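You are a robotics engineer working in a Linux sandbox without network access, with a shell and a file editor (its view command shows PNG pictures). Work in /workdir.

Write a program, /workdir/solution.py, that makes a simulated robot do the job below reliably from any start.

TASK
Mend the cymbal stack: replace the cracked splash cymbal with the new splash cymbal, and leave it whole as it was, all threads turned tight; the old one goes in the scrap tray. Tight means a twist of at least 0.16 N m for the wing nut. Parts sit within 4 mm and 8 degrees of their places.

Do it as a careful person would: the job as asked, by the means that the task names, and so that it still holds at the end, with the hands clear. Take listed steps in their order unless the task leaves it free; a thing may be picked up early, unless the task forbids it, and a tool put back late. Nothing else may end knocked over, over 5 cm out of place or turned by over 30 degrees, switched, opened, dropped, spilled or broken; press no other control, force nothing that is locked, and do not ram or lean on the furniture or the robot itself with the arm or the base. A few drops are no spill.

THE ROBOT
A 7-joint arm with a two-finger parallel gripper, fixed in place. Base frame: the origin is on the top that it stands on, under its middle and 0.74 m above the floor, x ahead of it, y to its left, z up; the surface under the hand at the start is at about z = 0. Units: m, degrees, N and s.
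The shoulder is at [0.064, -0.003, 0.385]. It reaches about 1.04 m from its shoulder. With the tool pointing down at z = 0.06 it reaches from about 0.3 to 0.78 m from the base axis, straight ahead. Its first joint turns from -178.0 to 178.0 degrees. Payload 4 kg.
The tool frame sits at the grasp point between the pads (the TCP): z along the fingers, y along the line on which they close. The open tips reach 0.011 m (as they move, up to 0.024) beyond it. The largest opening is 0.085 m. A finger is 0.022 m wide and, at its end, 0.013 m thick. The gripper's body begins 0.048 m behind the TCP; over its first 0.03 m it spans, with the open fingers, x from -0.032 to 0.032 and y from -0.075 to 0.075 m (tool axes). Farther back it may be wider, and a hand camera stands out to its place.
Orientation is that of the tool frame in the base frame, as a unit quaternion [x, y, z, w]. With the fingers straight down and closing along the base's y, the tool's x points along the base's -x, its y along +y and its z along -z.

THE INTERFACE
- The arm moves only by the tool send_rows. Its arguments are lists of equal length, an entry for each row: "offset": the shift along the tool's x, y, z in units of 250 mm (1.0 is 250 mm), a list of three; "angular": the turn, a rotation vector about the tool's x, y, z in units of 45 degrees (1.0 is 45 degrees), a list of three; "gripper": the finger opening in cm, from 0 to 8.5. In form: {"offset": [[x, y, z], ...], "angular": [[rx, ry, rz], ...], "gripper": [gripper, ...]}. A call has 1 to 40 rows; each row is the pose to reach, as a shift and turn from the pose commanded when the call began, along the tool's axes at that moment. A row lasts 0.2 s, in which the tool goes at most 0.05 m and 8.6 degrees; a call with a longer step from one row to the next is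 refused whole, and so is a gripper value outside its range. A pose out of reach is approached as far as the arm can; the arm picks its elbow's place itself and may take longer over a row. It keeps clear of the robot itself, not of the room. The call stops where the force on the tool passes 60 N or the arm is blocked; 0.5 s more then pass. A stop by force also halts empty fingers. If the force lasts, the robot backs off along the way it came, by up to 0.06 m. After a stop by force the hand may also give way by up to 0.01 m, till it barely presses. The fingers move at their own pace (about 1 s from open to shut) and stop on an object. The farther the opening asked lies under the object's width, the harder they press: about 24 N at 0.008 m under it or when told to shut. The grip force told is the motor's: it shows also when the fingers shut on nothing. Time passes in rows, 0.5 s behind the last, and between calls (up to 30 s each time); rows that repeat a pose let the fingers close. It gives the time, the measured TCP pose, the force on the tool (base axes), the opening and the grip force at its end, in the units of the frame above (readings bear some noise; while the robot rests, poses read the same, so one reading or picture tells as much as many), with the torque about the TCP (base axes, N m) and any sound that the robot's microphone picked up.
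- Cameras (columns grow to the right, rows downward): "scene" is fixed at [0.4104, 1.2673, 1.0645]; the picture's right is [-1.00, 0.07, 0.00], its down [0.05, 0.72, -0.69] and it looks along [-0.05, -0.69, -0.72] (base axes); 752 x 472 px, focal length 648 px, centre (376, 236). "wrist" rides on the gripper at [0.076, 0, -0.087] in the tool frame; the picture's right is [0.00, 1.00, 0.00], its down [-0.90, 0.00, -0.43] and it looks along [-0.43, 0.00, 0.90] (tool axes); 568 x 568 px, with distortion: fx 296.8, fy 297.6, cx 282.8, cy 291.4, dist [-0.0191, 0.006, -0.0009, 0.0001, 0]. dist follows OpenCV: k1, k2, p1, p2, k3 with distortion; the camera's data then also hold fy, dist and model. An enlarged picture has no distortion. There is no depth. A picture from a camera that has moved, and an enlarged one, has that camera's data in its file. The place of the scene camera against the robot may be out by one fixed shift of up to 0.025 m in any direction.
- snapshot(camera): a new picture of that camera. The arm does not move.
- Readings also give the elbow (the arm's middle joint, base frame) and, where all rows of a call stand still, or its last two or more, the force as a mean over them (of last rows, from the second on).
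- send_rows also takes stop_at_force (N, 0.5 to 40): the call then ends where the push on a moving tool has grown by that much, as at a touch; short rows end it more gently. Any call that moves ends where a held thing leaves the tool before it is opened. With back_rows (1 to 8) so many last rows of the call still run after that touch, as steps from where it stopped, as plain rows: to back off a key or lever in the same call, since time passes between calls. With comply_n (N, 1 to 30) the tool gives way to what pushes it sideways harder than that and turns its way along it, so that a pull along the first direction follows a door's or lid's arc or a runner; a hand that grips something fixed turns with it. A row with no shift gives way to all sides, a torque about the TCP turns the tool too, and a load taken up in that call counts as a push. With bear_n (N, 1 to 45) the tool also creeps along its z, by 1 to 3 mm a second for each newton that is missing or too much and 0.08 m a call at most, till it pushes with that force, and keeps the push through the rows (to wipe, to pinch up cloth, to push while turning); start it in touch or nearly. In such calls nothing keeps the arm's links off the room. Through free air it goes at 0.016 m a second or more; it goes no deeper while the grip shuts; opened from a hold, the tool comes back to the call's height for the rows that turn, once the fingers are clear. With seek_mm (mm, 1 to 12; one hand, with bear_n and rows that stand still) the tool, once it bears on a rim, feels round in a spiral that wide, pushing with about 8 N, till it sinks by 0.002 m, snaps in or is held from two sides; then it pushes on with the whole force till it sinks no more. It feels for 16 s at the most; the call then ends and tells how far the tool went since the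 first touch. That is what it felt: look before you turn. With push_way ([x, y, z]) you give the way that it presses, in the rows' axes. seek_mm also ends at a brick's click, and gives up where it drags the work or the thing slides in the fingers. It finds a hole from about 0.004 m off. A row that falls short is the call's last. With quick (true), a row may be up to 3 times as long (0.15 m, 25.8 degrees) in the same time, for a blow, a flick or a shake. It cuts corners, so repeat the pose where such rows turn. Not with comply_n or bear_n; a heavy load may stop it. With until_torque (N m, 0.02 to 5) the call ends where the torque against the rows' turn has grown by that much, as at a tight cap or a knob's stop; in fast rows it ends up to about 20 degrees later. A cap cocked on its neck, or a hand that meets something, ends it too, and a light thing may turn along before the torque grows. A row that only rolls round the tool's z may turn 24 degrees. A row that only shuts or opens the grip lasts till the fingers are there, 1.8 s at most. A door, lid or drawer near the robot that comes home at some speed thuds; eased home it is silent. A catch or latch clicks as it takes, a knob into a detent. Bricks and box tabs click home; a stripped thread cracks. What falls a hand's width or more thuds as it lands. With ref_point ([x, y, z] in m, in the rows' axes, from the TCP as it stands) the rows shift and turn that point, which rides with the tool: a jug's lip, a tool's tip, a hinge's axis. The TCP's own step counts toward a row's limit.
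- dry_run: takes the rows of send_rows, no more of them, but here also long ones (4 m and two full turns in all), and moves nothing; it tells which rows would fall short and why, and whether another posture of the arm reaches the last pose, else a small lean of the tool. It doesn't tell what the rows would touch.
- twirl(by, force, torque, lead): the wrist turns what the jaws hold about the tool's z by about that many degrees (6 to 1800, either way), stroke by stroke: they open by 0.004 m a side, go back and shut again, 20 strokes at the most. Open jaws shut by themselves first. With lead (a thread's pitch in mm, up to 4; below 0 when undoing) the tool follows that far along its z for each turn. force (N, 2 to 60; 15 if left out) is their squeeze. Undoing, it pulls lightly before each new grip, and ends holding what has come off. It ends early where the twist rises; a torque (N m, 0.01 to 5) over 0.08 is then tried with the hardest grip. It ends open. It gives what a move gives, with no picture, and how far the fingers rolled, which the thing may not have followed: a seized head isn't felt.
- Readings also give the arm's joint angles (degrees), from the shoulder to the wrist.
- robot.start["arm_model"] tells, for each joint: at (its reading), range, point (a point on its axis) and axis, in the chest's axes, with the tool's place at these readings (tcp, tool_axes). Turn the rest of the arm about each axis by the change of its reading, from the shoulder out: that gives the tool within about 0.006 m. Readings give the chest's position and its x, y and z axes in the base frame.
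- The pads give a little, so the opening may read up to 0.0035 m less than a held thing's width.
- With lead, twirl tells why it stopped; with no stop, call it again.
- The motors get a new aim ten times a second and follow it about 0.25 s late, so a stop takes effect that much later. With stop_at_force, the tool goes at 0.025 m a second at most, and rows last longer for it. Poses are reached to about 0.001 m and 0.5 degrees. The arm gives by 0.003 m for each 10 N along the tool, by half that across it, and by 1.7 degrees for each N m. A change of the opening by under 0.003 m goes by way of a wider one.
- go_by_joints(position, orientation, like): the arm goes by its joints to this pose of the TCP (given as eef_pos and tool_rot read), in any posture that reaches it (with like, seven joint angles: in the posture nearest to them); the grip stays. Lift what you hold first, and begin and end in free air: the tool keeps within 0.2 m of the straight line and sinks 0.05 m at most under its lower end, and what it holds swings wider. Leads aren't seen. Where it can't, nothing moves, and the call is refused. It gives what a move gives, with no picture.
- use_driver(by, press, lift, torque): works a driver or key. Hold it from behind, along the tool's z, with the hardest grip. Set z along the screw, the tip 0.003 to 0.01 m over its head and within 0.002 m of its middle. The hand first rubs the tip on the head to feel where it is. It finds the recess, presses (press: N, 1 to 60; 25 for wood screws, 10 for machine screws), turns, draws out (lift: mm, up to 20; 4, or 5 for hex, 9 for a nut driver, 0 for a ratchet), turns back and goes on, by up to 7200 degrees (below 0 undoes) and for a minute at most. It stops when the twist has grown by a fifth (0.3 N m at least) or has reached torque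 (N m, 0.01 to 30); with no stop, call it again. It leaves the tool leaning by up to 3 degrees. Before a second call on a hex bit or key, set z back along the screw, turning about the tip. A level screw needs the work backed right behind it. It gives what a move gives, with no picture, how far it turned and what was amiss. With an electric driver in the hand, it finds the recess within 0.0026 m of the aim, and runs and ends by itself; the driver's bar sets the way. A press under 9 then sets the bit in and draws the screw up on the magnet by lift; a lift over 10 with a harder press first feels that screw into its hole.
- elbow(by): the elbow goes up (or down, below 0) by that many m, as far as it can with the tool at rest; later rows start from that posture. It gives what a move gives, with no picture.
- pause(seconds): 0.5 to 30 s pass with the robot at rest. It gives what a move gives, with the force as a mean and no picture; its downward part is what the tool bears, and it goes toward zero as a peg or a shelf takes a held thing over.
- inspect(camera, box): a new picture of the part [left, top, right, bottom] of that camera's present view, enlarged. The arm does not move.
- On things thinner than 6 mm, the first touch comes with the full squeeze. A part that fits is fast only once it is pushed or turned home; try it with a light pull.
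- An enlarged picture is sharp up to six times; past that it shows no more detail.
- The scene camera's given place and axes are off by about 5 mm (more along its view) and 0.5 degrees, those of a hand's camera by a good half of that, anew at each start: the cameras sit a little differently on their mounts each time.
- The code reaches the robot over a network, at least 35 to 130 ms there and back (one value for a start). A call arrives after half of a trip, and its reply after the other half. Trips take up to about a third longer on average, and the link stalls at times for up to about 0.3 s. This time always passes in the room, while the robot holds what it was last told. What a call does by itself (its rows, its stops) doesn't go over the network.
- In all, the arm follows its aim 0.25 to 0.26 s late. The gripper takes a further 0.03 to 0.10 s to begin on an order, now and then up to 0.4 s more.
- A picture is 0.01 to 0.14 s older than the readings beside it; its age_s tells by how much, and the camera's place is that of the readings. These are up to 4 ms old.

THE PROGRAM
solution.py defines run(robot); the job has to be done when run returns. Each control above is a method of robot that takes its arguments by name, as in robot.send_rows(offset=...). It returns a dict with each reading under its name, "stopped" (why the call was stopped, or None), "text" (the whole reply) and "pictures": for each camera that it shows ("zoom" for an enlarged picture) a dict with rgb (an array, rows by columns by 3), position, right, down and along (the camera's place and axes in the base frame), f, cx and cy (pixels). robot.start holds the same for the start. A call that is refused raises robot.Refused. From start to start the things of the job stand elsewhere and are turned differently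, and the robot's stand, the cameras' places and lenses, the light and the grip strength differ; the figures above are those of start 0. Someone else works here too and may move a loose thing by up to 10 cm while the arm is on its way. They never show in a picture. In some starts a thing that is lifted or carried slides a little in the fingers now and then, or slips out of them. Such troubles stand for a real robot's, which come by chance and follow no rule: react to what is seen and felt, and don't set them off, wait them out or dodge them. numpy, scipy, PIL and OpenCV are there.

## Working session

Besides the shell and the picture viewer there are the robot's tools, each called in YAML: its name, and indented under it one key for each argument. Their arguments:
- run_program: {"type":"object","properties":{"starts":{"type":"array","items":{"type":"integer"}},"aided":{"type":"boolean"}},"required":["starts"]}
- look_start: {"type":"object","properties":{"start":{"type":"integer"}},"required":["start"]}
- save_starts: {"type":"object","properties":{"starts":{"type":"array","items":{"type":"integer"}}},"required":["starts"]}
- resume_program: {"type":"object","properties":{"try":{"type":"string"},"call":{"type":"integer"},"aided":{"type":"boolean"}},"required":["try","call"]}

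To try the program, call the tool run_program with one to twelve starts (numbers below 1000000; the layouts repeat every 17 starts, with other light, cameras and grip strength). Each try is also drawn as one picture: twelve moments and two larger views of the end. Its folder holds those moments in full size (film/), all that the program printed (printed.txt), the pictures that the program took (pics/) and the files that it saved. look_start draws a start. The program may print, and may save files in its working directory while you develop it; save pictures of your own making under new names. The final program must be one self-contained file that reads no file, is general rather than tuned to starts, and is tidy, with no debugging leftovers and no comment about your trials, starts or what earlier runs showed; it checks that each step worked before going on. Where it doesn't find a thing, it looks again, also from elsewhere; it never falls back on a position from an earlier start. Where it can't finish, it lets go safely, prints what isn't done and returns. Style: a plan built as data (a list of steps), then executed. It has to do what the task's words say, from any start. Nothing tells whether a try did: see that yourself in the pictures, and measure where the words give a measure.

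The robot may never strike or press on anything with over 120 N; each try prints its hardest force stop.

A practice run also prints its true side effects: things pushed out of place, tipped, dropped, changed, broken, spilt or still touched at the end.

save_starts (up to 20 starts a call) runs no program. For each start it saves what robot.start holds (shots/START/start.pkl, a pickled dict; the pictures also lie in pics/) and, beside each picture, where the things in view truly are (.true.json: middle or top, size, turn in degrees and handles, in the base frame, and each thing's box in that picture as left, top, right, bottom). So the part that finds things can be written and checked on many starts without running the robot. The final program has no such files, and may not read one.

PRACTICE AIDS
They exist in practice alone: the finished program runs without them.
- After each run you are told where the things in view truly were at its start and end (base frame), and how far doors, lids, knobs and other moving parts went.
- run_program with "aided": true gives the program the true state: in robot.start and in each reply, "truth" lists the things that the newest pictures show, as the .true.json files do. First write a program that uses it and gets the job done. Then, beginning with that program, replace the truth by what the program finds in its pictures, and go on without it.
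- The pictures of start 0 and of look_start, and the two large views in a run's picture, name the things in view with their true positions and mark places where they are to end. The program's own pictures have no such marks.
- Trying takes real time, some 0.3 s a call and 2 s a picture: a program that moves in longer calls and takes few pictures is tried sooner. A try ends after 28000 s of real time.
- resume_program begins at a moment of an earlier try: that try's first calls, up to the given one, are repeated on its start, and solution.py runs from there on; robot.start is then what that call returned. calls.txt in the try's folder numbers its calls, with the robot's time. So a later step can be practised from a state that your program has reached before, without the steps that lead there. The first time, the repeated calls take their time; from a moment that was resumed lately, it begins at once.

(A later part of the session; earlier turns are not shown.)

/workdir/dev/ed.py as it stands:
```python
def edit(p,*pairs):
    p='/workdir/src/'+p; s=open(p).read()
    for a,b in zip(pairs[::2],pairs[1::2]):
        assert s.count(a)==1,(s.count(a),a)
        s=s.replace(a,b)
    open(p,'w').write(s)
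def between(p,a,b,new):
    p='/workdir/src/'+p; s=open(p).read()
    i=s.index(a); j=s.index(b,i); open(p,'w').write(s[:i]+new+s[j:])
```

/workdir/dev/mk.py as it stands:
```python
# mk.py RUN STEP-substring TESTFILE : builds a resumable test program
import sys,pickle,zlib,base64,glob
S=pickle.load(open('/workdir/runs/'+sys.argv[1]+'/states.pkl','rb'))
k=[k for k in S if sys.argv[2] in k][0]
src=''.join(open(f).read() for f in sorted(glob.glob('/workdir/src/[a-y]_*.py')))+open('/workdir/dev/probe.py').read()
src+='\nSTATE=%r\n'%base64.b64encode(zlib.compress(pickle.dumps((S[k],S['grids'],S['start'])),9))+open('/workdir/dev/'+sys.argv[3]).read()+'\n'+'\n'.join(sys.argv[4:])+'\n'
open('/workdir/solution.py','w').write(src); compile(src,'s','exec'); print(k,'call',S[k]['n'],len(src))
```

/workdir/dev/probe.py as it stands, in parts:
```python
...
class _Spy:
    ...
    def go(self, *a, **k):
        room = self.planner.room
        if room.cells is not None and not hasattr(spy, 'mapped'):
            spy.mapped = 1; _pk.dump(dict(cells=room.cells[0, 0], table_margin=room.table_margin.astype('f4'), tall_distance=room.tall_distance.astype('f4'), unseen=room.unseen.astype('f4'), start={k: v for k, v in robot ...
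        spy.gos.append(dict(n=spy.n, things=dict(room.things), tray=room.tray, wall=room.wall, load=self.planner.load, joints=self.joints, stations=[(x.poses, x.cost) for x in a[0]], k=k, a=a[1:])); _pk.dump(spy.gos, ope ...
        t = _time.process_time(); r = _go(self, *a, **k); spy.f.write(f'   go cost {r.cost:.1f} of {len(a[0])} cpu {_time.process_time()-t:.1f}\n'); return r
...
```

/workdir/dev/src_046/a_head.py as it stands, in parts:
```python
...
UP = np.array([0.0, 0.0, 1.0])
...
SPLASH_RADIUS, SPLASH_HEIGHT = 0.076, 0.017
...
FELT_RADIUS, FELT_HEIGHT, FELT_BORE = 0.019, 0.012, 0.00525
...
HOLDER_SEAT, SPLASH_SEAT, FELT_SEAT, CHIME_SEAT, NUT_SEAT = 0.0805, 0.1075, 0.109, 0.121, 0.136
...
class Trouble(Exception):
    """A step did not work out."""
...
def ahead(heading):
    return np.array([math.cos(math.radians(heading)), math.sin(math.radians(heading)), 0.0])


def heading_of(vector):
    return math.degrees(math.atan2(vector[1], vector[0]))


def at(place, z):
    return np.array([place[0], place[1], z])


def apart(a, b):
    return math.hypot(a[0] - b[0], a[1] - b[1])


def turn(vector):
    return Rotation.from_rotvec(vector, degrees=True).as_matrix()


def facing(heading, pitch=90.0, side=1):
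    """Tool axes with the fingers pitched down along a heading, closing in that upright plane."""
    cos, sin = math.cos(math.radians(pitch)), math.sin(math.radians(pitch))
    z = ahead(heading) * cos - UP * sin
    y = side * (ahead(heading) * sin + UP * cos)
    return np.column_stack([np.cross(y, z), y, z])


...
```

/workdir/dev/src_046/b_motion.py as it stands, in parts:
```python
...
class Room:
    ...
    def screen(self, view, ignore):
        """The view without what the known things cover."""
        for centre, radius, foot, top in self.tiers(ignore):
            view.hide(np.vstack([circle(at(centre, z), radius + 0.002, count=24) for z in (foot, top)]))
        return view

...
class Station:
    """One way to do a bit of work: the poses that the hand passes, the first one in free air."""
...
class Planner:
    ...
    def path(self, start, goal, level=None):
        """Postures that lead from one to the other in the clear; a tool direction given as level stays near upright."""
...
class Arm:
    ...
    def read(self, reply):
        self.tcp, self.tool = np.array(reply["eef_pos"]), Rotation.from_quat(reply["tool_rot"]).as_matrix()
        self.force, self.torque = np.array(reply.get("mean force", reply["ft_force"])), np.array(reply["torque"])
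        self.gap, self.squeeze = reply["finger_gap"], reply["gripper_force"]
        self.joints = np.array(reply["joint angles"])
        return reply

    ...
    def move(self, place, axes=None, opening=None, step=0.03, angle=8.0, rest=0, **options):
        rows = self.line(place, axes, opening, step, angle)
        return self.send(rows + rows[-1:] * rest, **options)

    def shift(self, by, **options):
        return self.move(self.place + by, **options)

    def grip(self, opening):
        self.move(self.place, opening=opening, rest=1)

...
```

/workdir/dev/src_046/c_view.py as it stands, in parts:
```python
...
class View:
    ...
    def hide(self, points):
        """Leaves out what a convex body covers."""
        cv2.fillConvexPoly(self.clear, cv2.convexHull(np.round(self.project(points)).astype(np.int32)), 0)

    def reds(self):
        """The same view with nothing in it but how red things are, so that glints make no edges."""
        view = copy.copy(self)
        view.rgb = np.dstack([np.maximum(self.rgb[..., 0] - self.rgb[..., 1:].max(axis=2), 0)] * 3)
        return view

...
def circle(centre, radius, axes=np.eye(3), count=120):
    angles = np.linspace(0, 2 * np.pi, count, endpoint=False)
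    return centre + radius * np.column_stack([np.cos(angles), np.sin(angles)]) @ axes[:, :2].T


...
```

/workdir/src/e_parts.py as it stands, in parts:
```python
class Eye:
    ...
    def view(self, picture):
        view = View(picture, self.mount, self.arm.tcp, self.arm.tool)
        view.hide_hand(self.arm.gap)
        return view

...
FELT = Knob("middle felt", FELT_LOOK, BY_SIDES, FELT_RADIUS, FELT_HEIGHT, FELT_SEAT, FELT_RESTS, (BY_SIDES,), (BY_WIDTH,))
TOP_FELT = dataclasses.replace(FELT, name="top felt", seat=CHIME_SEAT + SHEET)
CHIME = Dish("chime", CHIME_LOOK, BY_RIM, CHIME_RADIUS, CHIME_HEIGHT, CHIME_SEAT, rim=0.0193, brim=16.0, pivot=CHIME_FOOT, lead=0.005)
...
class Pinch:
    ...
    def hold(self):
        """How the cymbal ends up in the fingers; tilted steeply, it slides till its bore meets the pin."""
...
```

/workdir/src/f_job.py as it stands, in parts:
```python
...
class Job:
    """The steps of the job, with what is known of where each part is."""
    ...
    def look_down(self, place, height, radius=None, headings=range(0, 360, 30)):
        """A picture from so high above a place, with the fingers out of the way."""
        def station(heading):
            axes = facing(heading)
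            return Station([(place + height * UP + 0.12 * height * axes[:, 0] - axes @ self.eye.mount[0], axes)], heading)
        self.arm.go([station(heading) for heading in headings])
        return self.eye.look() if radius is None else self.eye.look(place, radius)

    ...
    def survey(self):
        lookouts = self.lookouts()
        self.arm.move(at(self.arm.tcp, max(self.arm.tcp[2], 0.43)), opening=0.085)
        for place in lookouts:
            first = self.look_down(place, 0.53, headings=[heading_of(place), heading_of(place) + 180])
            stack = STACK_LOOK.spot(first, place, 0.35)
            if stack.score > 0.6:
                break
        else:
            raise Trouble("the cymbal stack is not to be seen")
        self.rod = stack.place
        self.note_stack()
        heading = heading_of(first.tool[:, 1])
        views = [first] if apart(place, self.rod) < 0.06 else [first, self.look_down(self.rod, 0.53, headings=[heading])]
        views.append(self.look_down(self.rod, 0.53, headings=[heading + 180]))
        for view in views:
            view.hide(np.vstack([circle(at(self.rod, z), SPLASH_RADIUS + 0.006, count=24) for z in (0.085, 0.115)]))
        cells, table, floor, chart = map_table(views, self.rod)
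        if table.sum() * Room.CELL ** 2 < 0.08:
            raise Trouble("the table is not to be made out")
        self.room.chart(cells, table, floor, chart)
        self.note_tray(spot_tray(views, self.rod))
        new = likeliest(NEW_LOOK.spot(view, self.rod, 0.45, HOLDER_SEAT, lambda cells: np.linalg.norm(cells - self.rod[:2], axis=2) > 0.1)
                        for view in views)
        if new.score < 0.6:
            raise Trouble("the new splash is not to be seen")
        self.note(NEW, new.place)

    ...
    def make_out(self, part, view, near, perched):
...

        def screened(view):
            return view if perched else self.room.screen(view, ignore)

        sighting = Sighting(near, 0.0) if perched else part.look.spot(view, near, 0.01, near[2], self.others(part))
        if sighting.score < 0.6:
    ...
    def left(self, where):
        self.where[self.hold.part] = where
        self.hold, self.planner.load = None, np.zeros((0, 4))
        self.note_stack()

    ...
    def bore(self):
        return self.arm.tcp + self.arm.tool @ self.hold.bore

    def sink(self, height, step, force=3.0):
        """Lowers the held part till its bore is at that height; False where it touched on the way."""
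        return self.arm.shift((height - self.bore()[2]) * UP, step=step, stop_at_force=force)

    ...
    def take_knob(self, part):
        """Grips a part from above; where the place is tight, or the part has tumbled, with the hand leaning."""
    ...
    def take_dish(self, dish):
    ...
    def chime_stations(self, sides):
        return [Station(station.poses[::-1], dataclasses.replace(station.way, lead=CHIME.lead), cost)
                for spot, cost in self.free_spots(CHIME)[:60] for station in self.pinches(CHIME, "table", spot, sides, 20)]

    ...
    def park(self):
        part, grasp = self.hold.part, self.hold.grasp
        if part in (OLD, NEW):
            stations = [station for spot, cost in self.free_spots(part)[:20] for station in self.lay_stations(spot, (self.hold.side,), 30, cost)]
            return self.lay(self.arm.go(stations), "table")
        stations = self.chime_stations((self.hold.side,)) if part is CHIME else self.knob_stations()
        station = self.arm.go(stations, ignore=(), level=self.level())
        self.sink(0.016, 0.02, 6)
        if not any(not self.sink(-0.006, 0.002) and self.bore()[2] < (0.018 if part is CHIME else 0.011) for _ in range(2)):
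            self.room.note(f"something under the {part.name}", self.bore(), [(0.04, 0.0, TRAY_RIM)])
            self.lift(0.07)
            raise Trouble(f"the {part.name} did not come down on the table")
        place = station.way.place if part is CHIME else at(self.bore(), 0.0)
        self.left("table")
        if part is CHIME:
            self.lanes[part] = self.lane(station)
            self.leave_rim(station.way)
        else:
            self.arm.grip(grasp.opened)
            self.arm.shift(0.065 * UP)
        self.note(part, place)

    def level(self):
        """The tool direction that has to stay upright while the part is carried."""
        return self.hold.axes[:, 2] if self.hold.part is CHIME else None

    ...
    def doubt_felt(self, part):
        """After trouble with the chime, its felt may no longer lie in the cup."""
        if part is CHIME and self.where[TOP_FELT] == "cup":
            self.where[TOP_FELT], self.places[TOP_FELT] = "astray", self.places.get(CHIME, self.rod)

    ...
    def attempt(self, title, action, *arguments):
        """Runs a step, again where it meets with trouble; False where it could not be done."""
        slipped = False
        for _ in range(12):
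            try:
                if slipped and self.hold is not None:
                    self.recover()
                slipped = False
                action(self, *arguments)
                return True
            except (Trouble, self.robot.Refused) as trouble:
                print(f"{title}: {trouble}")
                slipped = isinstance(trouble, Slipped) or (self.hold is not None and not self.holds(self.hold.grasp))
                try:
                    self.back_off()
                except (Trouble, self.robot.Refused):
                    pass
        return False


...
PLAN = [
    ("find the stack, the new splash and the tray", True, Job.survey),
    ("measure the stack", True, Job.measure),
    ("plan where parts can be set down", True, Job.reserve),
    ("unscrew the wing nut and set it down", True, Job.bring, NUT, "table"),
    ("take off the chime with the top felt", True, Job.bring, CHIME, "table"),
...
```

resume_program:
  try: "046_start77"
  call: 102
  aided: true

```text
start 77: the program ran to its end; ended at 881 s after 312 calls; force stops 0; side effects: stack felt top on the floor; stack felt mid is still touched; picture: runs/049_start77/film.png
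truly, at the start (base frame, m): cymbal stand middle [0.361, 0.389, 0.075], turned -135.0 degrees; new splash cymbal middle [0.191, 0.284, 0.074], turned -157.0 degrees; cup chime middle [0.361, 0.389, 0.131], turned -135.0 degrees; cymbal felt middle [0.361, 0.389, 0.129], turned -135.0 degrees; wing nut middle [0.361, 0.389, 0.147], turned -135.0 degrees; cracked splash cymbal middle [0.361, 0.389, 0.101], turned -135.0 degrees; scrap tray top [0.636, 0.474, 0.004], turned -125.0 degrees; cymbal holder middle [0.191, 0.284, 0.046], turned -157.0 degrees
truly, at the end (base frame, m): cymbal stand middle [0.361, 0.389, 0.075], turned -135.0 degrees; new splash cymbal middle [0.191, 0.284, 0.074], turned -157.0 degrees; cymbal felt middle [0.509, 0.367, 0.086], turned -1.0 degrees; cup chime middle [0.349, 0.585, 0.01], turned -111.0 degrees; wing nut middle [0.561, 0.314, 0.012], turned 154.0 degrees; cracked splash cymbal middle [0.361, 0.39, 0.101], turned -135.0 degrees; scrap tray top [0.637, 0.47, 0.004], turned -124.0 degrees; scrap tray middle [0.637, 0.47, 0.013], turned -124.0 degrees; cymbal leaflet middle [0.359, 0.076, 0.133], turned -132.0 degrees; cymbal holder middle [0.191, 0.284, 0.046], turned -157.0 degrees; shirt board middle [0.728, 0.474, -0.217], turned -135.0 degrees; short block middle [0.559, 0.45, -0.333], turned -135.0 degrees
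take: the chime is not in the fingers
drop z96: chime r190 z10 t0; felt c218 z10 t180
  seen t0 s0.94 z0
  top felt: table
  seen t0 s0.90 z0
  end: chime r1 z131 t0; felt c1 z129 t180
drop z127: chime r197 z10 t0; felt c166 z-722 t90
gather: the top felt is not to be seen
  seen t0 s0.45 z100
gather: the top felt did not come down on the table
gather: the top felt did not come down on the table
gather: the top felt did not come down on the table
gather: the top felt did not come down on the table
gather: the top felt did not come down on the table
gather: the top felt did not come down on the table
gather: the top felt did not come down on the table
gather: the top felt did not come down on the table
gather: the top felt did not come down on the table
gather: the top felt did not come down on the table
gather: the top felt did not come down on the table
```

```bash
cd /workdir && grep -v "^   spot" runs/049_start77/trace.txt | grep -B16 -m2 "did not come down" | sed -E 's/attempt>//; s/, /,/g; s/new\[[^ ]* //; s/cracked\[[^ ]* //; s/nut\[[^ ]* //; s/; the commanded.*//' | cut -c1-200
```

```text
249 703 gather_felt>take_knob>go>go [124.7,303.7,380.1] h-21 F[0.5,0.2,-0.1] T0.01 g61.8/0 q[-2,24,-86,108,8,68,-16] dq2 
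250 706 gather_felt>take_knob>go>go [216.5,373.4,283.8] h-74 F[0.0,0.0,0.0] T0.0 g61.8/0 q[26,32,-43,100,5,59,-50] dq1 
251 708 gather_felt>take_knob>go>go [357.6,392.8,198.8] h-120 F[0.0,0.2,-0.4] T0.0 g61.8/0 q[52,38,0,94,0,49,-83] dq0 
   go cost 101.6 of 12 cpu 0.1
252 709 gather_felt>take_knob>move [358.0,392.8,199.2] h-120 F[-0.0,-0.2,0.1] T0.01 g52.1/0 
253 712 gather_felt>take_knob>move [357.9,393.6,154.3] h-120 F[1.2,0.6,-1.2] T0.04 g52.1/0 
254 714 gather_felt>take_knob>move [357.4,392.6,125.2] h-120 F[0.7,-1.4,1.2] T0.02 g52.1/0 
255 716 gather_felt>take_knob>shut_on>grip>move [356.7,392.2,131.8] h-120 F[-3.8,-4.7,13.1] T-0.03 g36.3/15 
256 718 gather_felt>take_knob>move [357.1,392.8,199.7] h-120 F[0.4,0.5,-0.1] T0.0 g36.3/14 
257 723 gather_felt>park>go>go [510.0,363.8,219.9] h-75 F[-0.5,0.7,-1.7] T-0.02 g36.3/14 q[38,46,-2,72,1,62,-25] dq2 
258 724 gather_felt>park>go>go [510.7,363.2,92.0] h-75 F[0.1,0.4,-0.8] T-0.01 g36.3/14 q[39,56,0,77,0,47,-24] dq0 
   go cost 7.1 of 240 cpu 0.6
259 726 gather_felt>park>sink>shift>move [510.2,363.2,48.1] h-75 F[0.6,0.4,-0.1] T0.01 g36.3/14 
260 729 gather_felt>park>sink>shift>move [510.4,363.1,26.1] h-75 F[-1.0,0.1,-0.4] T-0.01 g36.3/15 
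261 730 gather_felt>park>sink>shift>move [510.6,363.2,26.6] h-75 F[1.3,-0.9,-0.3] T-0.01 g36.3/14 
262 732 gather_felt>park>lift>shift>move [510.5,363.0,102.5] h-75 F[0.5,0.0,-0.3] T-0.03 g36.3/14 
   TROUBLE ('the top felt did not come down on the table',)
263 743 gather_felt>park>go>go [636.2,289.1,92.3] h105 F[-0.6,-0.4,-0.3] T-0.01 g36.3/15 q[20,65,-16,57,17,59,159] dq3 
   go cost 7.7 of 240 cpu 0.4
264 745 gather_felt>park>sink>shift>move [635.9,288.7,48.1] h105 F[0.5,-1.1,0.4] T0.01 g36.3/14 
265 748 gather_felt>park>sink>shift>move [636.4,288.3,26.3] h105 F[-0.3,0.7,-0.2] T0.01 g36.3/14 
266 749 gather_felt>park>sink>shift>move [636.7,288.3,26.7] h105 F[-0.5,-0.1,-0.2] T0.0 g36.3/14 
267 751 gather_felt>park>lift>shift>move [636.4,288.7,102.6] h105 F[-0.5,0.4,0.3] T0.0 g36.3/14 
   TROUBLE ('the top felt did not come down on the table',)
```

```bash
cd /workdir && python3 - <<'E'
import sys; sys.path.insert(0,'dev')
from ed import *
edit('c_view.py','''    def reds(self):''','''    def hide_drum(self, centre, radius, foot, top):
        self.hide(np.vstack([circle(at(centre, z), radius, count=24) for z in (foot, top)]))

    def reds(self):''')
edit('b_motion.py','''            view.hide(np.vstack([circle(at(centre, z), radius + 0.002, count=24) for z in (foot, top)]))''','''            view.hide_drum(centre, radius + 0.002, foot, top)''')
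edit('f_job.py',
'''            view.hide(np.vstack([circle(at(self.rod, z), SPLASH_RADIUS + 0.006, count=24) for z in (0.085, 0.115)]))''','''            view.hide_drum(self.rod, SPLASH_RADIUS + 0.006, 0.085, 0.115)''',
'''        def screened(view):
            return view if''','''        def screened(view):
            if self.where[FELT] == "rod" and self.where[CHIME] != "rod":
                view.hide_drum(self.rod, FELT_RADIUS + 0.002, FELT_SEAT, CHIME_SEAT)
            return view if''',
'not self.sink(-0.006, 0.002)','not self.sink(-0.014, 0.002)')
E
python3 dev/mk.py 046_start77 "take off the chime" x6.py "N=8;SEED=2;ONROD=0;H=(0.05,0.09)"
```

```text
take off the chime with the top felt call 102 138457
```

resume_program:
  try: "046_start77"
  call: 102
  aided: true

```text
start 77: the program ran to its end; ended at 1964 s after 880 calls; force stops 0; side effects: stack felt top on the floor; picture: runs/050_start77/film.png
truly, at the start (base frame, m): cymbal stand middle [0.361, 0.389, 0.075], turned -135.0 degrees; new splash cymbal middle [0.191, 0.284, 0.074], turned -157.0 degrees; cup chime middle [0.361, 0.389, 0.131], turned -135.0 degrees; cymbal felt middle [0.361, 0.389, 0.129], turned -135.0 degrees; wing nut middle [0.361, 0.389, 0.147], turned -135.0 degrees; cracked splash cymbal middle [0.361, 0.389, 0.101], turned -135.0 degrees; scrap tray top [0.636, 0.474, 0.004], turned -125.0 degrees; cymbal holder middle [0.191, 0.284, 0.046], turned -157.0 degrees
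truly, at the end (base frame, m): cymbal stand middle [0.361, 0.389, 0.075], turned -135.0 degrees; new splash cymbal middle [0.191, 0.284, 0.074], turned -157.0 degrees; cymbal felt middle [0.361, 0.388, 0.115], turned -134.0 degrees; cup chime middle [0.417, 0.58, 0.01], turned -141.0 degrees; wing nut middle [0.561, 0.314, 0.012], turned 154.0 degrees; cracked splash cymbal middle [0.361, 0.389, 0.101], turned -135.0 degrees; scrap tray top [0.636, 0.474, 0.004], turned -125.0 degrees; cymbal holder middle [0.191, 0.284, 0.046], turned -157.0 degrees; cymbal leaflet middle [0.359, 0.076, 0.133], turned -132.0 degrees
drop z60: chime r177 z10 t0; felt c1 z8 t0
  top felt: cup
  end: chime r1 z131 t0; felt c1 z129 t0
drop z61: chime r200 z10 t0; felt c1 z8 t0
  top felt: cup
chime: the chime is not in the fingers
  end: chime r1 z131 t0; felt c1 z129 t0
drop z83: chime r204 z10 t0; felt c0 z8 t0
  top felt: cup
  end: chime r1 z131 t0; felt c1 z129 t0
drop z54: chime r192 z10 t0; felt c1 z8 t0
  top felt: cup
  end: chime r2 z131 t0; felt c1 z129 t0
drop z74: chime r192 z10 t0; felt c1 z8 t0
  top felt: cup
  end: chime r0 z131 t0; felt c0 z129 t0
drop z80: chime r189 z10 t0; felt c1 z8 t0
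  top felt: cup
  end: chime r1 z131 t0; felt c1 z129 t0
drop z58: chime r199 z10 t0; felt c255 z-734 t0
gather: the top felt is not to be seen
gather: the top felt is not to be seen
gather: the top felt is not to be seen
gather: the top felt is not to be seen
gather: the top felt is not to be seen
gather: the top felt is not to be seen
gather: the top felt is not to be seen
gather: the top felt is not to be seen
gather: the top felt is not to be seen
gather: the top felt is not to be seen
gather: the top felt is not to be seen
gather: the top felt is not to be seen
```

```bash
cd /workdir && for r in 049 050; do grep -v "^   spot" runs/${r}_start77/trace.txt | grep -B7 -A5 "not in the fingers" | sed -E 's/attempt>//; s/, /,/g; s/new\[[^ ]* //; s/cracked\[[^ ]* //; s/nut\[[^ ]* //; s/; the commanded.*//' | cut -c1-200; echo; done; cat runs/04[6-9]_*/trace.txt runs/05*/trace.txt runs/031*/trace.txt | grep -E "take_dish(>lift>shift>move)? \[" | sed -E 's/.*take_dish(>lift)?.* g([0-9.]+)\/([0-9]+).*/\1 \2/' | sort | uniq -c | tr '\n' ';'
```

```text
11 246 take>take_dish>settle>shift>move [283.1,434.6,149.3] h148 F[0.1,0.2,-0.8] T0.04 g21.7/0 
12 246 take>take_dish>settle>shift>move [284.2,434.5,148.1] h148 F[-0.9,0.2,-0.3] T0.0 g21.7/0 
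13 247 take>take_dish>settle>shift>move [283.1,434.7,149.2] h148 F[0.3,0.1,-0.2] T0.04 g21.7/0 
14 248 take>take_dish>settle>shift>move [284.3,435.6,149.2] h148 F[-0.2,-0.2,-0.7] T0.01 g21.7/0 
15 250 take>take_dish>move [312.3,418.1,148.5] h148 F[-0.9,-0.3,-0.3] T0.02 g21.7/0 
16 253 take>take_dish [310.2,419.5,141.8] h149 F[-0.4,-0.6,1.1] T-0.03 g1.9/20 
17 255 take>take_dish>lift>shift>move [310.0,419.1,221.8] h149 F[0.0,0.1,-0.2] T-0.02 g0.0/20 
   TROUBLE ('the chime is not in the fingers',)
18 256 recover>shift>move [310.0,419.3,262.0] h149 F[0.0,-0.8,-0.4] T0.04 g53.4/0 
19 260 recover>look_down>go>go [403.2,414.0,236.1] h120 F[0.5,-0.9,0.3] T0.03 g61.9/0 q[48,40,-4,82,3,59,158] dq4 
   go cost 0.2 of 12 cpu 0.0
20 260 recover>look_down>look [403.2,414.0,236.1] h120 F[0.5,-0.9,0.3] T0.03 g61.9/0 PIC1 felt[361,389,101]/0 felt[361,389,115]/0 chime[359,389,131]/0 felt[369,381,141]/90 
21 262 take>take_dish>move [403.6,414.8,236.0] h120 F[0.1,-0.2,0.1] T-0.01 g21.9/0 

87 375 take_dish>settle>shift>move [318.2,591.8,32.8] h175 F[-0.2,-0.1,-0.2] T-0.02 g21.9/0 
88 376 take_dish>settle>shift>move [316.8,590.8,32.9] h175 F[-0.5,0.9,0.3] T0.0 g21.9/0 
89 377 take_dish>settle>shift>move [318.0,590.8,33.1] h175 F[0.4,0.4,-0.6] T-0.01 g21.9/0 
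90 377 take_dish>settle>shift>move [318.2,591.6,33.1] h175 F[0.9,0.1,0.9] T-0.01 g21.9/0 
91 380 take_dish>move [351.5,588.6,32.5] h175 F[-0.6,-0.3,0.0] T-0.03 g21.9/0 
92 384 take_dish [360.4,588.2,53.5] h175 F[-0.4,-0.6,0.8] T0.03 g2.8/21 
93 386 take_dish>lift>shift>move [360.3,587.3,124.2] h175 F[0.2,0.5,0.0] T0.0 g0.0/21 
   TROUBLE ('the chime is not in the fingers',)
94 387 recover>shift>move [360.9,587.9,165.2] h175 F[0.1,0.1,-0.2] T0.02 g55.9/0 
95 391 recover>look_down>go>go [403.4,414.3,235.6] h120 F[0.0,-0.2,0.1] T0.04 g62.0/0 q[48,40,-4,82,3,59,158] dq4 
   go cost 0.2 of 12 cpu 0.0
96 391 recover>look_down>look [403.4,414.3,235.6] h120 F[0.0,-0.2,0.1] T0.04 g62.0/0 PIC22 felt[361,389,101]/0 felt[361,389,115]/0 chime[374,591,10]/0 felt[373,591,8]/0 
97 393 recover>loc>locate>look_down>go>go [441.2,512.7,248.5] h104 F[0.1,0.7,0.7] T-0.03 g62.0/0 q[53,53,-1,52,0,75,141] dq1 

      2  1.7;      7  1.8;     14  1.9;     15  2.0;     15  2.1;     13  2.2;     15  2.3;     10  2.4;      7  2.5;      9  2.6;      4  2.7;      8  2.8;      4  2.9;      4  3.0;      4 >lift 0.0;      1 >lift 0.2;      3 >lift 1.7;      6 >lift 1.8;     12 >lift 1.9;     14 >lift 2.0;     15 >lift 2.1;     13 >lift 2.2;     13 >lift 2.3;     10 >lift 2.4;      7 >lift 2.5;      8 >lift 2.6;      4 >lift 2.7;      8 >lift 2.8;      5 >lift 2.9;      4 >lift 3.0;
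```

```bash
cd /workdir && python3 - <<'E'
import sys; sys.path.insert(0,'dev')
from ed import *
edit('f_job.py',
'''        slipped = False
        for _ in range(12):
''','''        slipped, troubles = False, []
        while len(troubles) < 12 and troubles[-5:] != troubles[-1:] * 5 or not troubles:
''',
'''                print(f"{title}: {trouble}")
''','''                print(f"{title}: {trouble}")
                troubles.append(str(trouble))
''')
edit('f_job.py','''        while len(troubles) < 12 and troubles[-5:] != troubles[-1:] * 5 or not troubles:
''','''        while len(troubles) < 12 and all(troubles.count(trouble) < 6 for trouble in troubles):
''')
E
cat > dev/x7.py <<'E'
def test(job, spy):
    for k in range(N):
        if not job.attempt('off', Job.bring, CHIME, 'table'): return
        if job.where[TOP_FELT] != 'cup': break
        if k == N - 1: return
        if not job.attempt('on', Job.bring, CHIME, 'rod'): return
    for i in STEPS:
        title, _, *step = PLAN[i]
        if not job.attempt(title, *step): break
    print({k.name: v for k, v in job.where.items()})
E
python3 dev/mk.py 046_start77 "take off the chime" x7.py "N=3;STEPS=[10,11,12,13,14,15]"
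```

```text
take off the chime with the top felt call 102 137278
```

resume_program:
  try: "046_start77"
  call: 102
  aided: true

```text
start 77: the program ran to its end; ended at 451 s after 126 calls; force stops 0; side effects: none; picture: runs/051_start77/film.png
truly, at the start (base frame, m): cymbal stand middle [0.361, 0.389, 0.075], turned -135.0 degrees; new splash cymbal middle [0.191, 0.284, 0.074], turned -157.0 degrees; cup chime middle [0.361, 0.389, 0.131], turned -135.0 degrees; cymbal felt middle [0.361, 0.389, 0.129], turned -135.0 degrees; wing nut middle [0.361, 0.389, 0.147], turned -135.0 degrees; cracked splash cymbal middle [0.361, 0.389, 0.101], turned -135.0 degrees; scrap tray top [0.636, 0.474, 0.004], turned -125.0 degrees; cymbal holder middle [0.191, 0.284, 0.046], turned -157.0 degrees
truly, at the end (base frame, m): cymbal stand middle [0.361, 0.389, 0.075], turned -135.0 degrees; new splash cymbal middle [0.191, 0.284, 0.074], turned -157.0 degrees; cymbal felt middle [0.361, 0.388, 0.115], turned -134.0 degrees; cup chime middle [0.437, 0.56, 0.01], turned -125.0 degrees; cymbal felt middle [0.439, 0.56, 0.008], turned -126.0 degrees; wing nut middle [0.561, 0.314, 0.012], turned 154.0 degrees; cracked splash cymbal middle [0.361, 0.389, 0.101], turned -135.0 degrees; scrap tray top [0.636, 0.474, 0.004], turned -125.0 degrees; scrap tray middle [0.636, 0.474, 0.013], turned -125.0 degrees; cymbal holder middle [0.191, 0.284, 0.046], turned -157.0 degrees
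```

```bash
cd /workdir && cat > dev/x8.py <<'E'
exec(open('/dev/null').read())
def show(job, spy, tag):
    out = []; T = spy.last.get('truth') or []; ch = [t for t in T if 'chime' in t['name']]
    for t in T:
        c = np.array(t.get('centre', [0, 0, 0]))
        if 'chime' in t['name']: out.append(f"chime r{apart(c, job.rod)*1e3:.0f} z{c[2]*1e3:.0f} t{t.get('tilt')}")
        if 'felt' in t['name'] and not (0.095 < c[2] < 0.117 and apart(c, job.rod) < 0.004): out.append(f"felt c{apart(c, ch[0]['centre'])*1e3 if ch else -1:.0f} z{c[2]*1e3:.0f} t{t.get('tilt')}")
    print(tag, '; '.join(out))
def test(job, spy):
    arm = job.arm; rnd = np.random.default_rng(SEED)
    _loc = Job.locate
    def loc(self, part):
        s = _loc(self, part)
        if part is TOP_FELT: print(f'  seen t{s.tilt:.0f} s{s.score:.2f} z{s.place[2]*1e3:.0f}', end='')
        return s
    Job.locate = loc
    job.take_dish(CHIME); arm.go(job.chime_stations((job.hold.side,)), ignore=(), level=job.level())
    arm.shift((0.065 - job.bore()[2]) * UP); p, a = arm.place, arm.axes
    arm.move(p, turn(-35 * np.cross(UP, -ahead(heading_of(a[:, 2])))) @ a, rest=5); arm.move(p, a)
    job.park(); job.doubt_felt(CHIME); job.look_down(at(p, 0), 0.45); show(job, spy, 'dumped')
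    if not job.attempt('gather', Job.gather_felt) or job.where[TOP_FELT] == 'cup': return
    if ONROD and not job.attempt('chime', Job.bring, CHIME, 'rod'): return
    def get(self):
        if self.hold is None: self.take_knob(TOP_FELT)
        if self.hold.makeshift: self.park(); raise Trouble('anew')
    for i in range(N):
        if not job.attempt('get', get): return
        c = at(job.rod, 0.153) if ONROD else at(job.places[CHIME], 0.024)
        r = rnd.uniform(*R); t = c + r * ahead(rnd.uniform(0, 360))
        arm.go([Station([(t + 0.06 * UP, facing(h))]) for h in range(0, 360, 30)]); arm.move(t + 0.025 * UP, step=0.01)
        job.left('cup'); arm.grip(0.062); arm.shift(0.06 * UP); job.doubt_felt(CHIME)
        job.look_down(at(t, 0), 0.45); show(job, spy, f'\ndrop r{r*1e3:.0f}:')
        if not job.attempt('gather', Job.gather_felt): return
        print(' ->', job.where[TOP_FELT], end='')
        if job.where[TOP_FELT] == 'cup': break
    if job.attempt('chime', Job.bring, CHIME, 'rod') and job.attempt('bed', Job.bed_felt):
        job.look_down(at(job.rod, 0.13), 0.25); show(job, spy, '\nend:')
E
sed -i 1d dev/x8.py; python3 dev/mk.py 046_start77 "take off the chime" x8.py "N=8;SEED=1;ONROD=1;R=(0.007,0.024)"
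```

```text
take off the chime with the top felt call 102 139183
```

resume_program:
  try: "046_start77"
  call: 102
  aided: true

```text
start 77: the program ran to its end; ended at 282 s after 30 calls; force stops 0; side effects: none; picture: runs/052_start77/film.png
truly, at the start (base frame, m): cymbal stand middle [0.361, 0.389, 0.075], turned -135.0 degrees; new splash cymbal middle [0.191, 0.284, 0.074], turned -157.0 degrees; cup chime middle [0.361, 0.389, 0.131], turned -135.0 degrees; cymbal felt middle [0.361, 0.389, 0.129], turned -135.0 degrees; wing nut middle [0.361, 0.389, 0.147], turned -135.0 degrees; cracked splash cymbal middle [0.361, 0.389, 0.101], turned -135.0 degrees; scrap tray top [0.636, 0.474, 0.004], turned -125.0 degrees; cymbal holder middle [0.191, 0.284, 0.046], turned -157.0 degrees
truly, at the end (base frame, m): cymbal stand middle [0.361, 0.389, 0.075], turned -135.0 degrees; new splash cymbal middle [0.191, 0.284, 0.074], turned -157.0 degrees; cymbal felt middle [0.361, 0.389, 0.115], turned -135.0 degrees; cup chime middle [0.433, 0.565, 0.01], turned -123.0 degrees; cymbal felt middle [0.434, 0.564, 0.008], turned -122.0 degrees; wing nut middle [0.561, 0.314, 0.012], turned 154.0 degrees; cracked splash cymbal middle [0.361, 0.389, 0.101], turned -135.0 degrees; scrap tray top [0.636, 0.474, 0.004], turned -125.0 degrees; scrap tray middle [0.636, 0.474, 0.013], turned -125.0 degrees; cymbal holder middle [0.191, 0.284, 0.046], turned -157.0 degrees
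dumped chime r191 z10 t0; felt c1 z8 t0
```

```bash
cd /workdir && python3 - <<'E'
s=open('dev/x8.py').read()
s=s.replace("arm.move(p, turn(-35 * np.cross(UP, -ahead(heading_of(a[:, 2])))) @ a, rest=5)","arm.move(p, a @ turn([0, 0, ROLL]), rest=5)").replace('(0.065 - job','(0.07 - job')
open('dev/x8.py','w').write(s)
E
python3 dev/mk.py 046_start77 "take off the chime" x8.py "N=8;SEED=1;ONROD=1;R=(0.007,0.024);ROLL=-110"
```

```text
take off the chime with the top felt call 102 139157
```

resume_program:
  try: "046_start77"
  call: 102
  aided: true

```text
start 77: the program ran to its end; ended at 283 s after 29 calls; force stops 0; side effects: none; picture: runs/053_start77/film.png
truly, at the start (base frame, m): cymbal stand middle [0.361, 0.389, 0.075], turned -135.0 degrees; new splash cymbal middle [0.191, 0.284, 0.074], turned -157.0 degrees; cup chime middle [0.361, 0.389, 0.131], turned -135.0 degrees; cymbal felt middle [0.361, 0.389, 0.129], turned -135.0 degrees; wing nut middle [0.361, 0.389, 0.147], turned -135.0 degrees; cracked splash cymbal middle [0.361, 0.389, 0.101], turned -135.0 degrees; scrap tray top [0.636, 0.474, 0.004], turned -125.0 degrees; cymbal holder middle [0.191, 0.284, 0.046], turned -157.0 degrees
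truly, at the end (base frame, m): cymbal stand middle [0.361, 0.389, 0.075], turned -135.0 degrees; new splash cymbal middle [0.191, 0.284, 0.074], turned -157.0 degrees; cymbal felt middle [0.361, 0.389, 0.115], turned -135.0 degrees; cup chime middle [0.439, 0.563, 0.01], turned -122.0 degrees; cymbal felt middle [0.44, 0.564, 0.008], turned -123.0 degrees; wing nut middle [0.561, 0.314, 0.012], turned 154.0 degrees; cracked splash cymbal middle [0.361, 0.389, 0.101], turned -135.0 degrees; scrap tray top [0.636, 0.474, 0.004], turned -125.0 degrees; scrap tray middle [0.636, 0.474, 0.013], turned -125.0 degrees; cymbal holder middle [0.191, 0.284, 0.046], turned -157.0 degrees
dumped chime r191 z10 t0; felt c1 z8 t0
```

```bash
cd /workdir && sed -i 's/arm.move(p, a @ turn(\[0, 0, ROLL\]), rest=5); arm.move(p, a)/arm.move(p - 0.01 * UP, a @ turn([0, 0, ROLL * (1 if arm.joints[6] < 0 else -1)]), rest=5); arm.move(p, a)/' dev/x8.py && python3 dev/mk.py 046_start77 "take off the chime" x8.py "N=8;SEED=1;ONROD=1;R=(0.007,0.024);ROLL=165"; tail -n 22 runs/053_start77/trace.txt | head -9 | cut -c1-200
```

```text
take off the chime with the top felt call 102 139203
15 256 go>go [390.7, 577.8, 133.6] h162 F[0.1, -0.3, -1.5] T0.03 g2.1/19 q[80, 72, -1, 53, 53, 74, 147] dq1 
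   go cost 3.6 of 80 cpu 0.6
16 257 shift>move [391.3, 578.2, 112.4] h162 F[0.5, -0.4, -2.0] T0.01 g2.1/20 
17 259 move [391.4, 577.2, 112.5] h-150 F[-0.2, 0.4, -1.1] T0.0 g2.1/20 out of reach, approached as far as the arm can: row 5 (row 5: joint 7 at its end (1 is at the shoulder); short
18 261 move [391.1, 578.3, 112.5] h163 F[0.7, 0.5, -0.9] T0.0 g2.1/20 
19 264 park>go>go [391.7, 578.2, 134.1] h162 F[-1.5, 0.8, -1.4] T-0.02 g2.1/19 q[80, 72, -1, 52, 53, 74, 147] dq1 
   go cost 3.6 of 80 cpu 0.5
20 268 park>sink>shift>move [391.4, 578.6, 57.7] h162 F[-0.1, -0.1, -1.3] T0.02 g2.1/19 
21 270 park>sink>shift>move [391.2, 578.5, 53.6] h162 F[-0.9, 0.7, 0.6] T-0.03 g2.1/19 stopped in row 5: the force on the tool changed by as much as was asked; the commanded pose now lies on the ro
```

resume_program:
  try: "046_start77"
  call: 102
  aided: true

```text
start 77: the program ran to its end; ended at 259 s after 16 calls; force stops 0; side effects: stack bell is still touched; picture: runs/054_start77/film.png
truly, at the start (base frame, m): cymbal stand middle [0.361, 0.389, 0.075], turned -135.0 degrees; new splash cymbal middle [0.191, 0.284, 0.074], turned -157.0 degrees; cup chime middle [0.361, 0.389, 0.131], turned -135.0 degrees; cymbal felt middle [0.361, 0.389, 0.129], turned -135.0 degrees; wing nut middle [0.361, 0.389, 0.147], turned -135.0 degrees; cracked splash cymbal middle [0.361, 0.389, 0.101], turned -135.0 degrees; scrap tray top [0.636, 0.474, 0.004], turned -125.0 degrees; cymbal holder middle [0.191, 0.284, 0.046], turned -157.0 degrees
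truly, at the end (base frame, m): cymbal stand middle [0.361, 0.389, 0.075], turned -135.0 degrees; new splash cymbal middle [0.191, 0.284, 0.074], turned -157.0 degrees; cymbal felt middle [0.361, 0.389, 0.115], turned -135.0 degrees; cup chime middle [0.439, 0.566, 0.076], turned -97.0 degrees; cymbal felt middle [0.439, 0.566, 0.074], turned -98.0 degrees; wing nut middle [0.561, 0.314, 0.012], turned 154.0 degrees; cracked splash cymbal middle [0.361, 0.389, 0.101], turned -135.0 degrees; scrap tray top [0.636, 0.474, 0.004], turned -125.0 degrees; scrap tray middle [0.636, 0.474, 0.013], turned -125.0 degrees; cymbal holder middle [0.191, 0.284, 0.046], turned -157.0 degrees
Traceback (most recent call last):
  File "solution.py", line 1978, in run
    test(job, spy)
    ~~~~^^^^^^^^^^
  File "solution.py", line 2001, in test
    arm.move(p - 0.01 * UP, a @ turn([0, 0, ROLL * (1 if arm.joints[6] < 0 else -1)]), rest=5); arm.move(p, a)
    ~~~~~~~~^^^^^^^^^^^^^^^^^^^^^^^^^^^^^^^^^^^^^^^^^^^^^^^^^^^^^^^^^^^^^^^^^^^^^^^^^^^^^^^^^^
  File "solution.py", line 396, in move
    return self.send(rows + rows[-1:] * rest, **options)
           ~~~~~~~~~^^^^^^^^^^^^^^^^^^^^^^^^^^^^^^^^^^^^
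  File "solution.py", line 381, in send
    if not self.finish(reply, *batch[-1][:2]):
           ~~~~~~~~~~~^^^^^^^^^^^^^^^^^^^^^^^
  File "solution.py", line 369, in finish
    raise Trouble("a pose was out of reach")
<run_path>.Trouble: a pose was out of reach
```

```bash
cd /workdir; ls; ls dev src; wc -l src/*; cat dev/build.sh
```

```text
dev
pics
runs
shots
solution.py
src
start0
v
dev:
base.py
build.sh
chart.py
collect.py
ed.py
lib.py
mk.py
mont.py
mounts.pkl
ortho.py
pics.py
probe.py
src_032
src_046
sum.py
t1.py
t10.py
t11.py
t12.py
t13.py
t14.py
t15.py
t16.py
t17.py
t18.py
t19.py
t2.py
t20.py
t21.py
t22.py
t23.py
t24.py
t25.py
t26.py
t27.py
t28.py
t29.py
t3.py
t30.py
t31.py
t32.py
t33.py
t34.py
t35.py
t36.py
t37.py
t38.py
t4.py
t5.py
t6.py
t7.py
t8.py
t9.py
t_keys.py
tr.sh
x1.py
x2.py
x3.py
x4.py
x5.py
x6.py
x7.py
x8.py

src:
a_head.py
b_motion.py
c_view.py
d_find.py
e_parts.py
f_job.py
   94 src/a_head.py
  355 src/b_motion.py
  182 src/c_view.py
  222 src/d_find.py
  222 src/e_parts.py
  806 src/f_job.py
 1881 total
#!/bin/bash
cd /workdir
if [ "$1" = final ]; then cat src/[a-y]_*.py > solution.py; else cat src/[a-y]_*.py dev/probe.py > solution.py; fi
python3 -m pyflakes solution.py 2>/dev/null; python3 -c "import ast;ast.parse(open('solution.py').read())"; wc -l solution.py
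```

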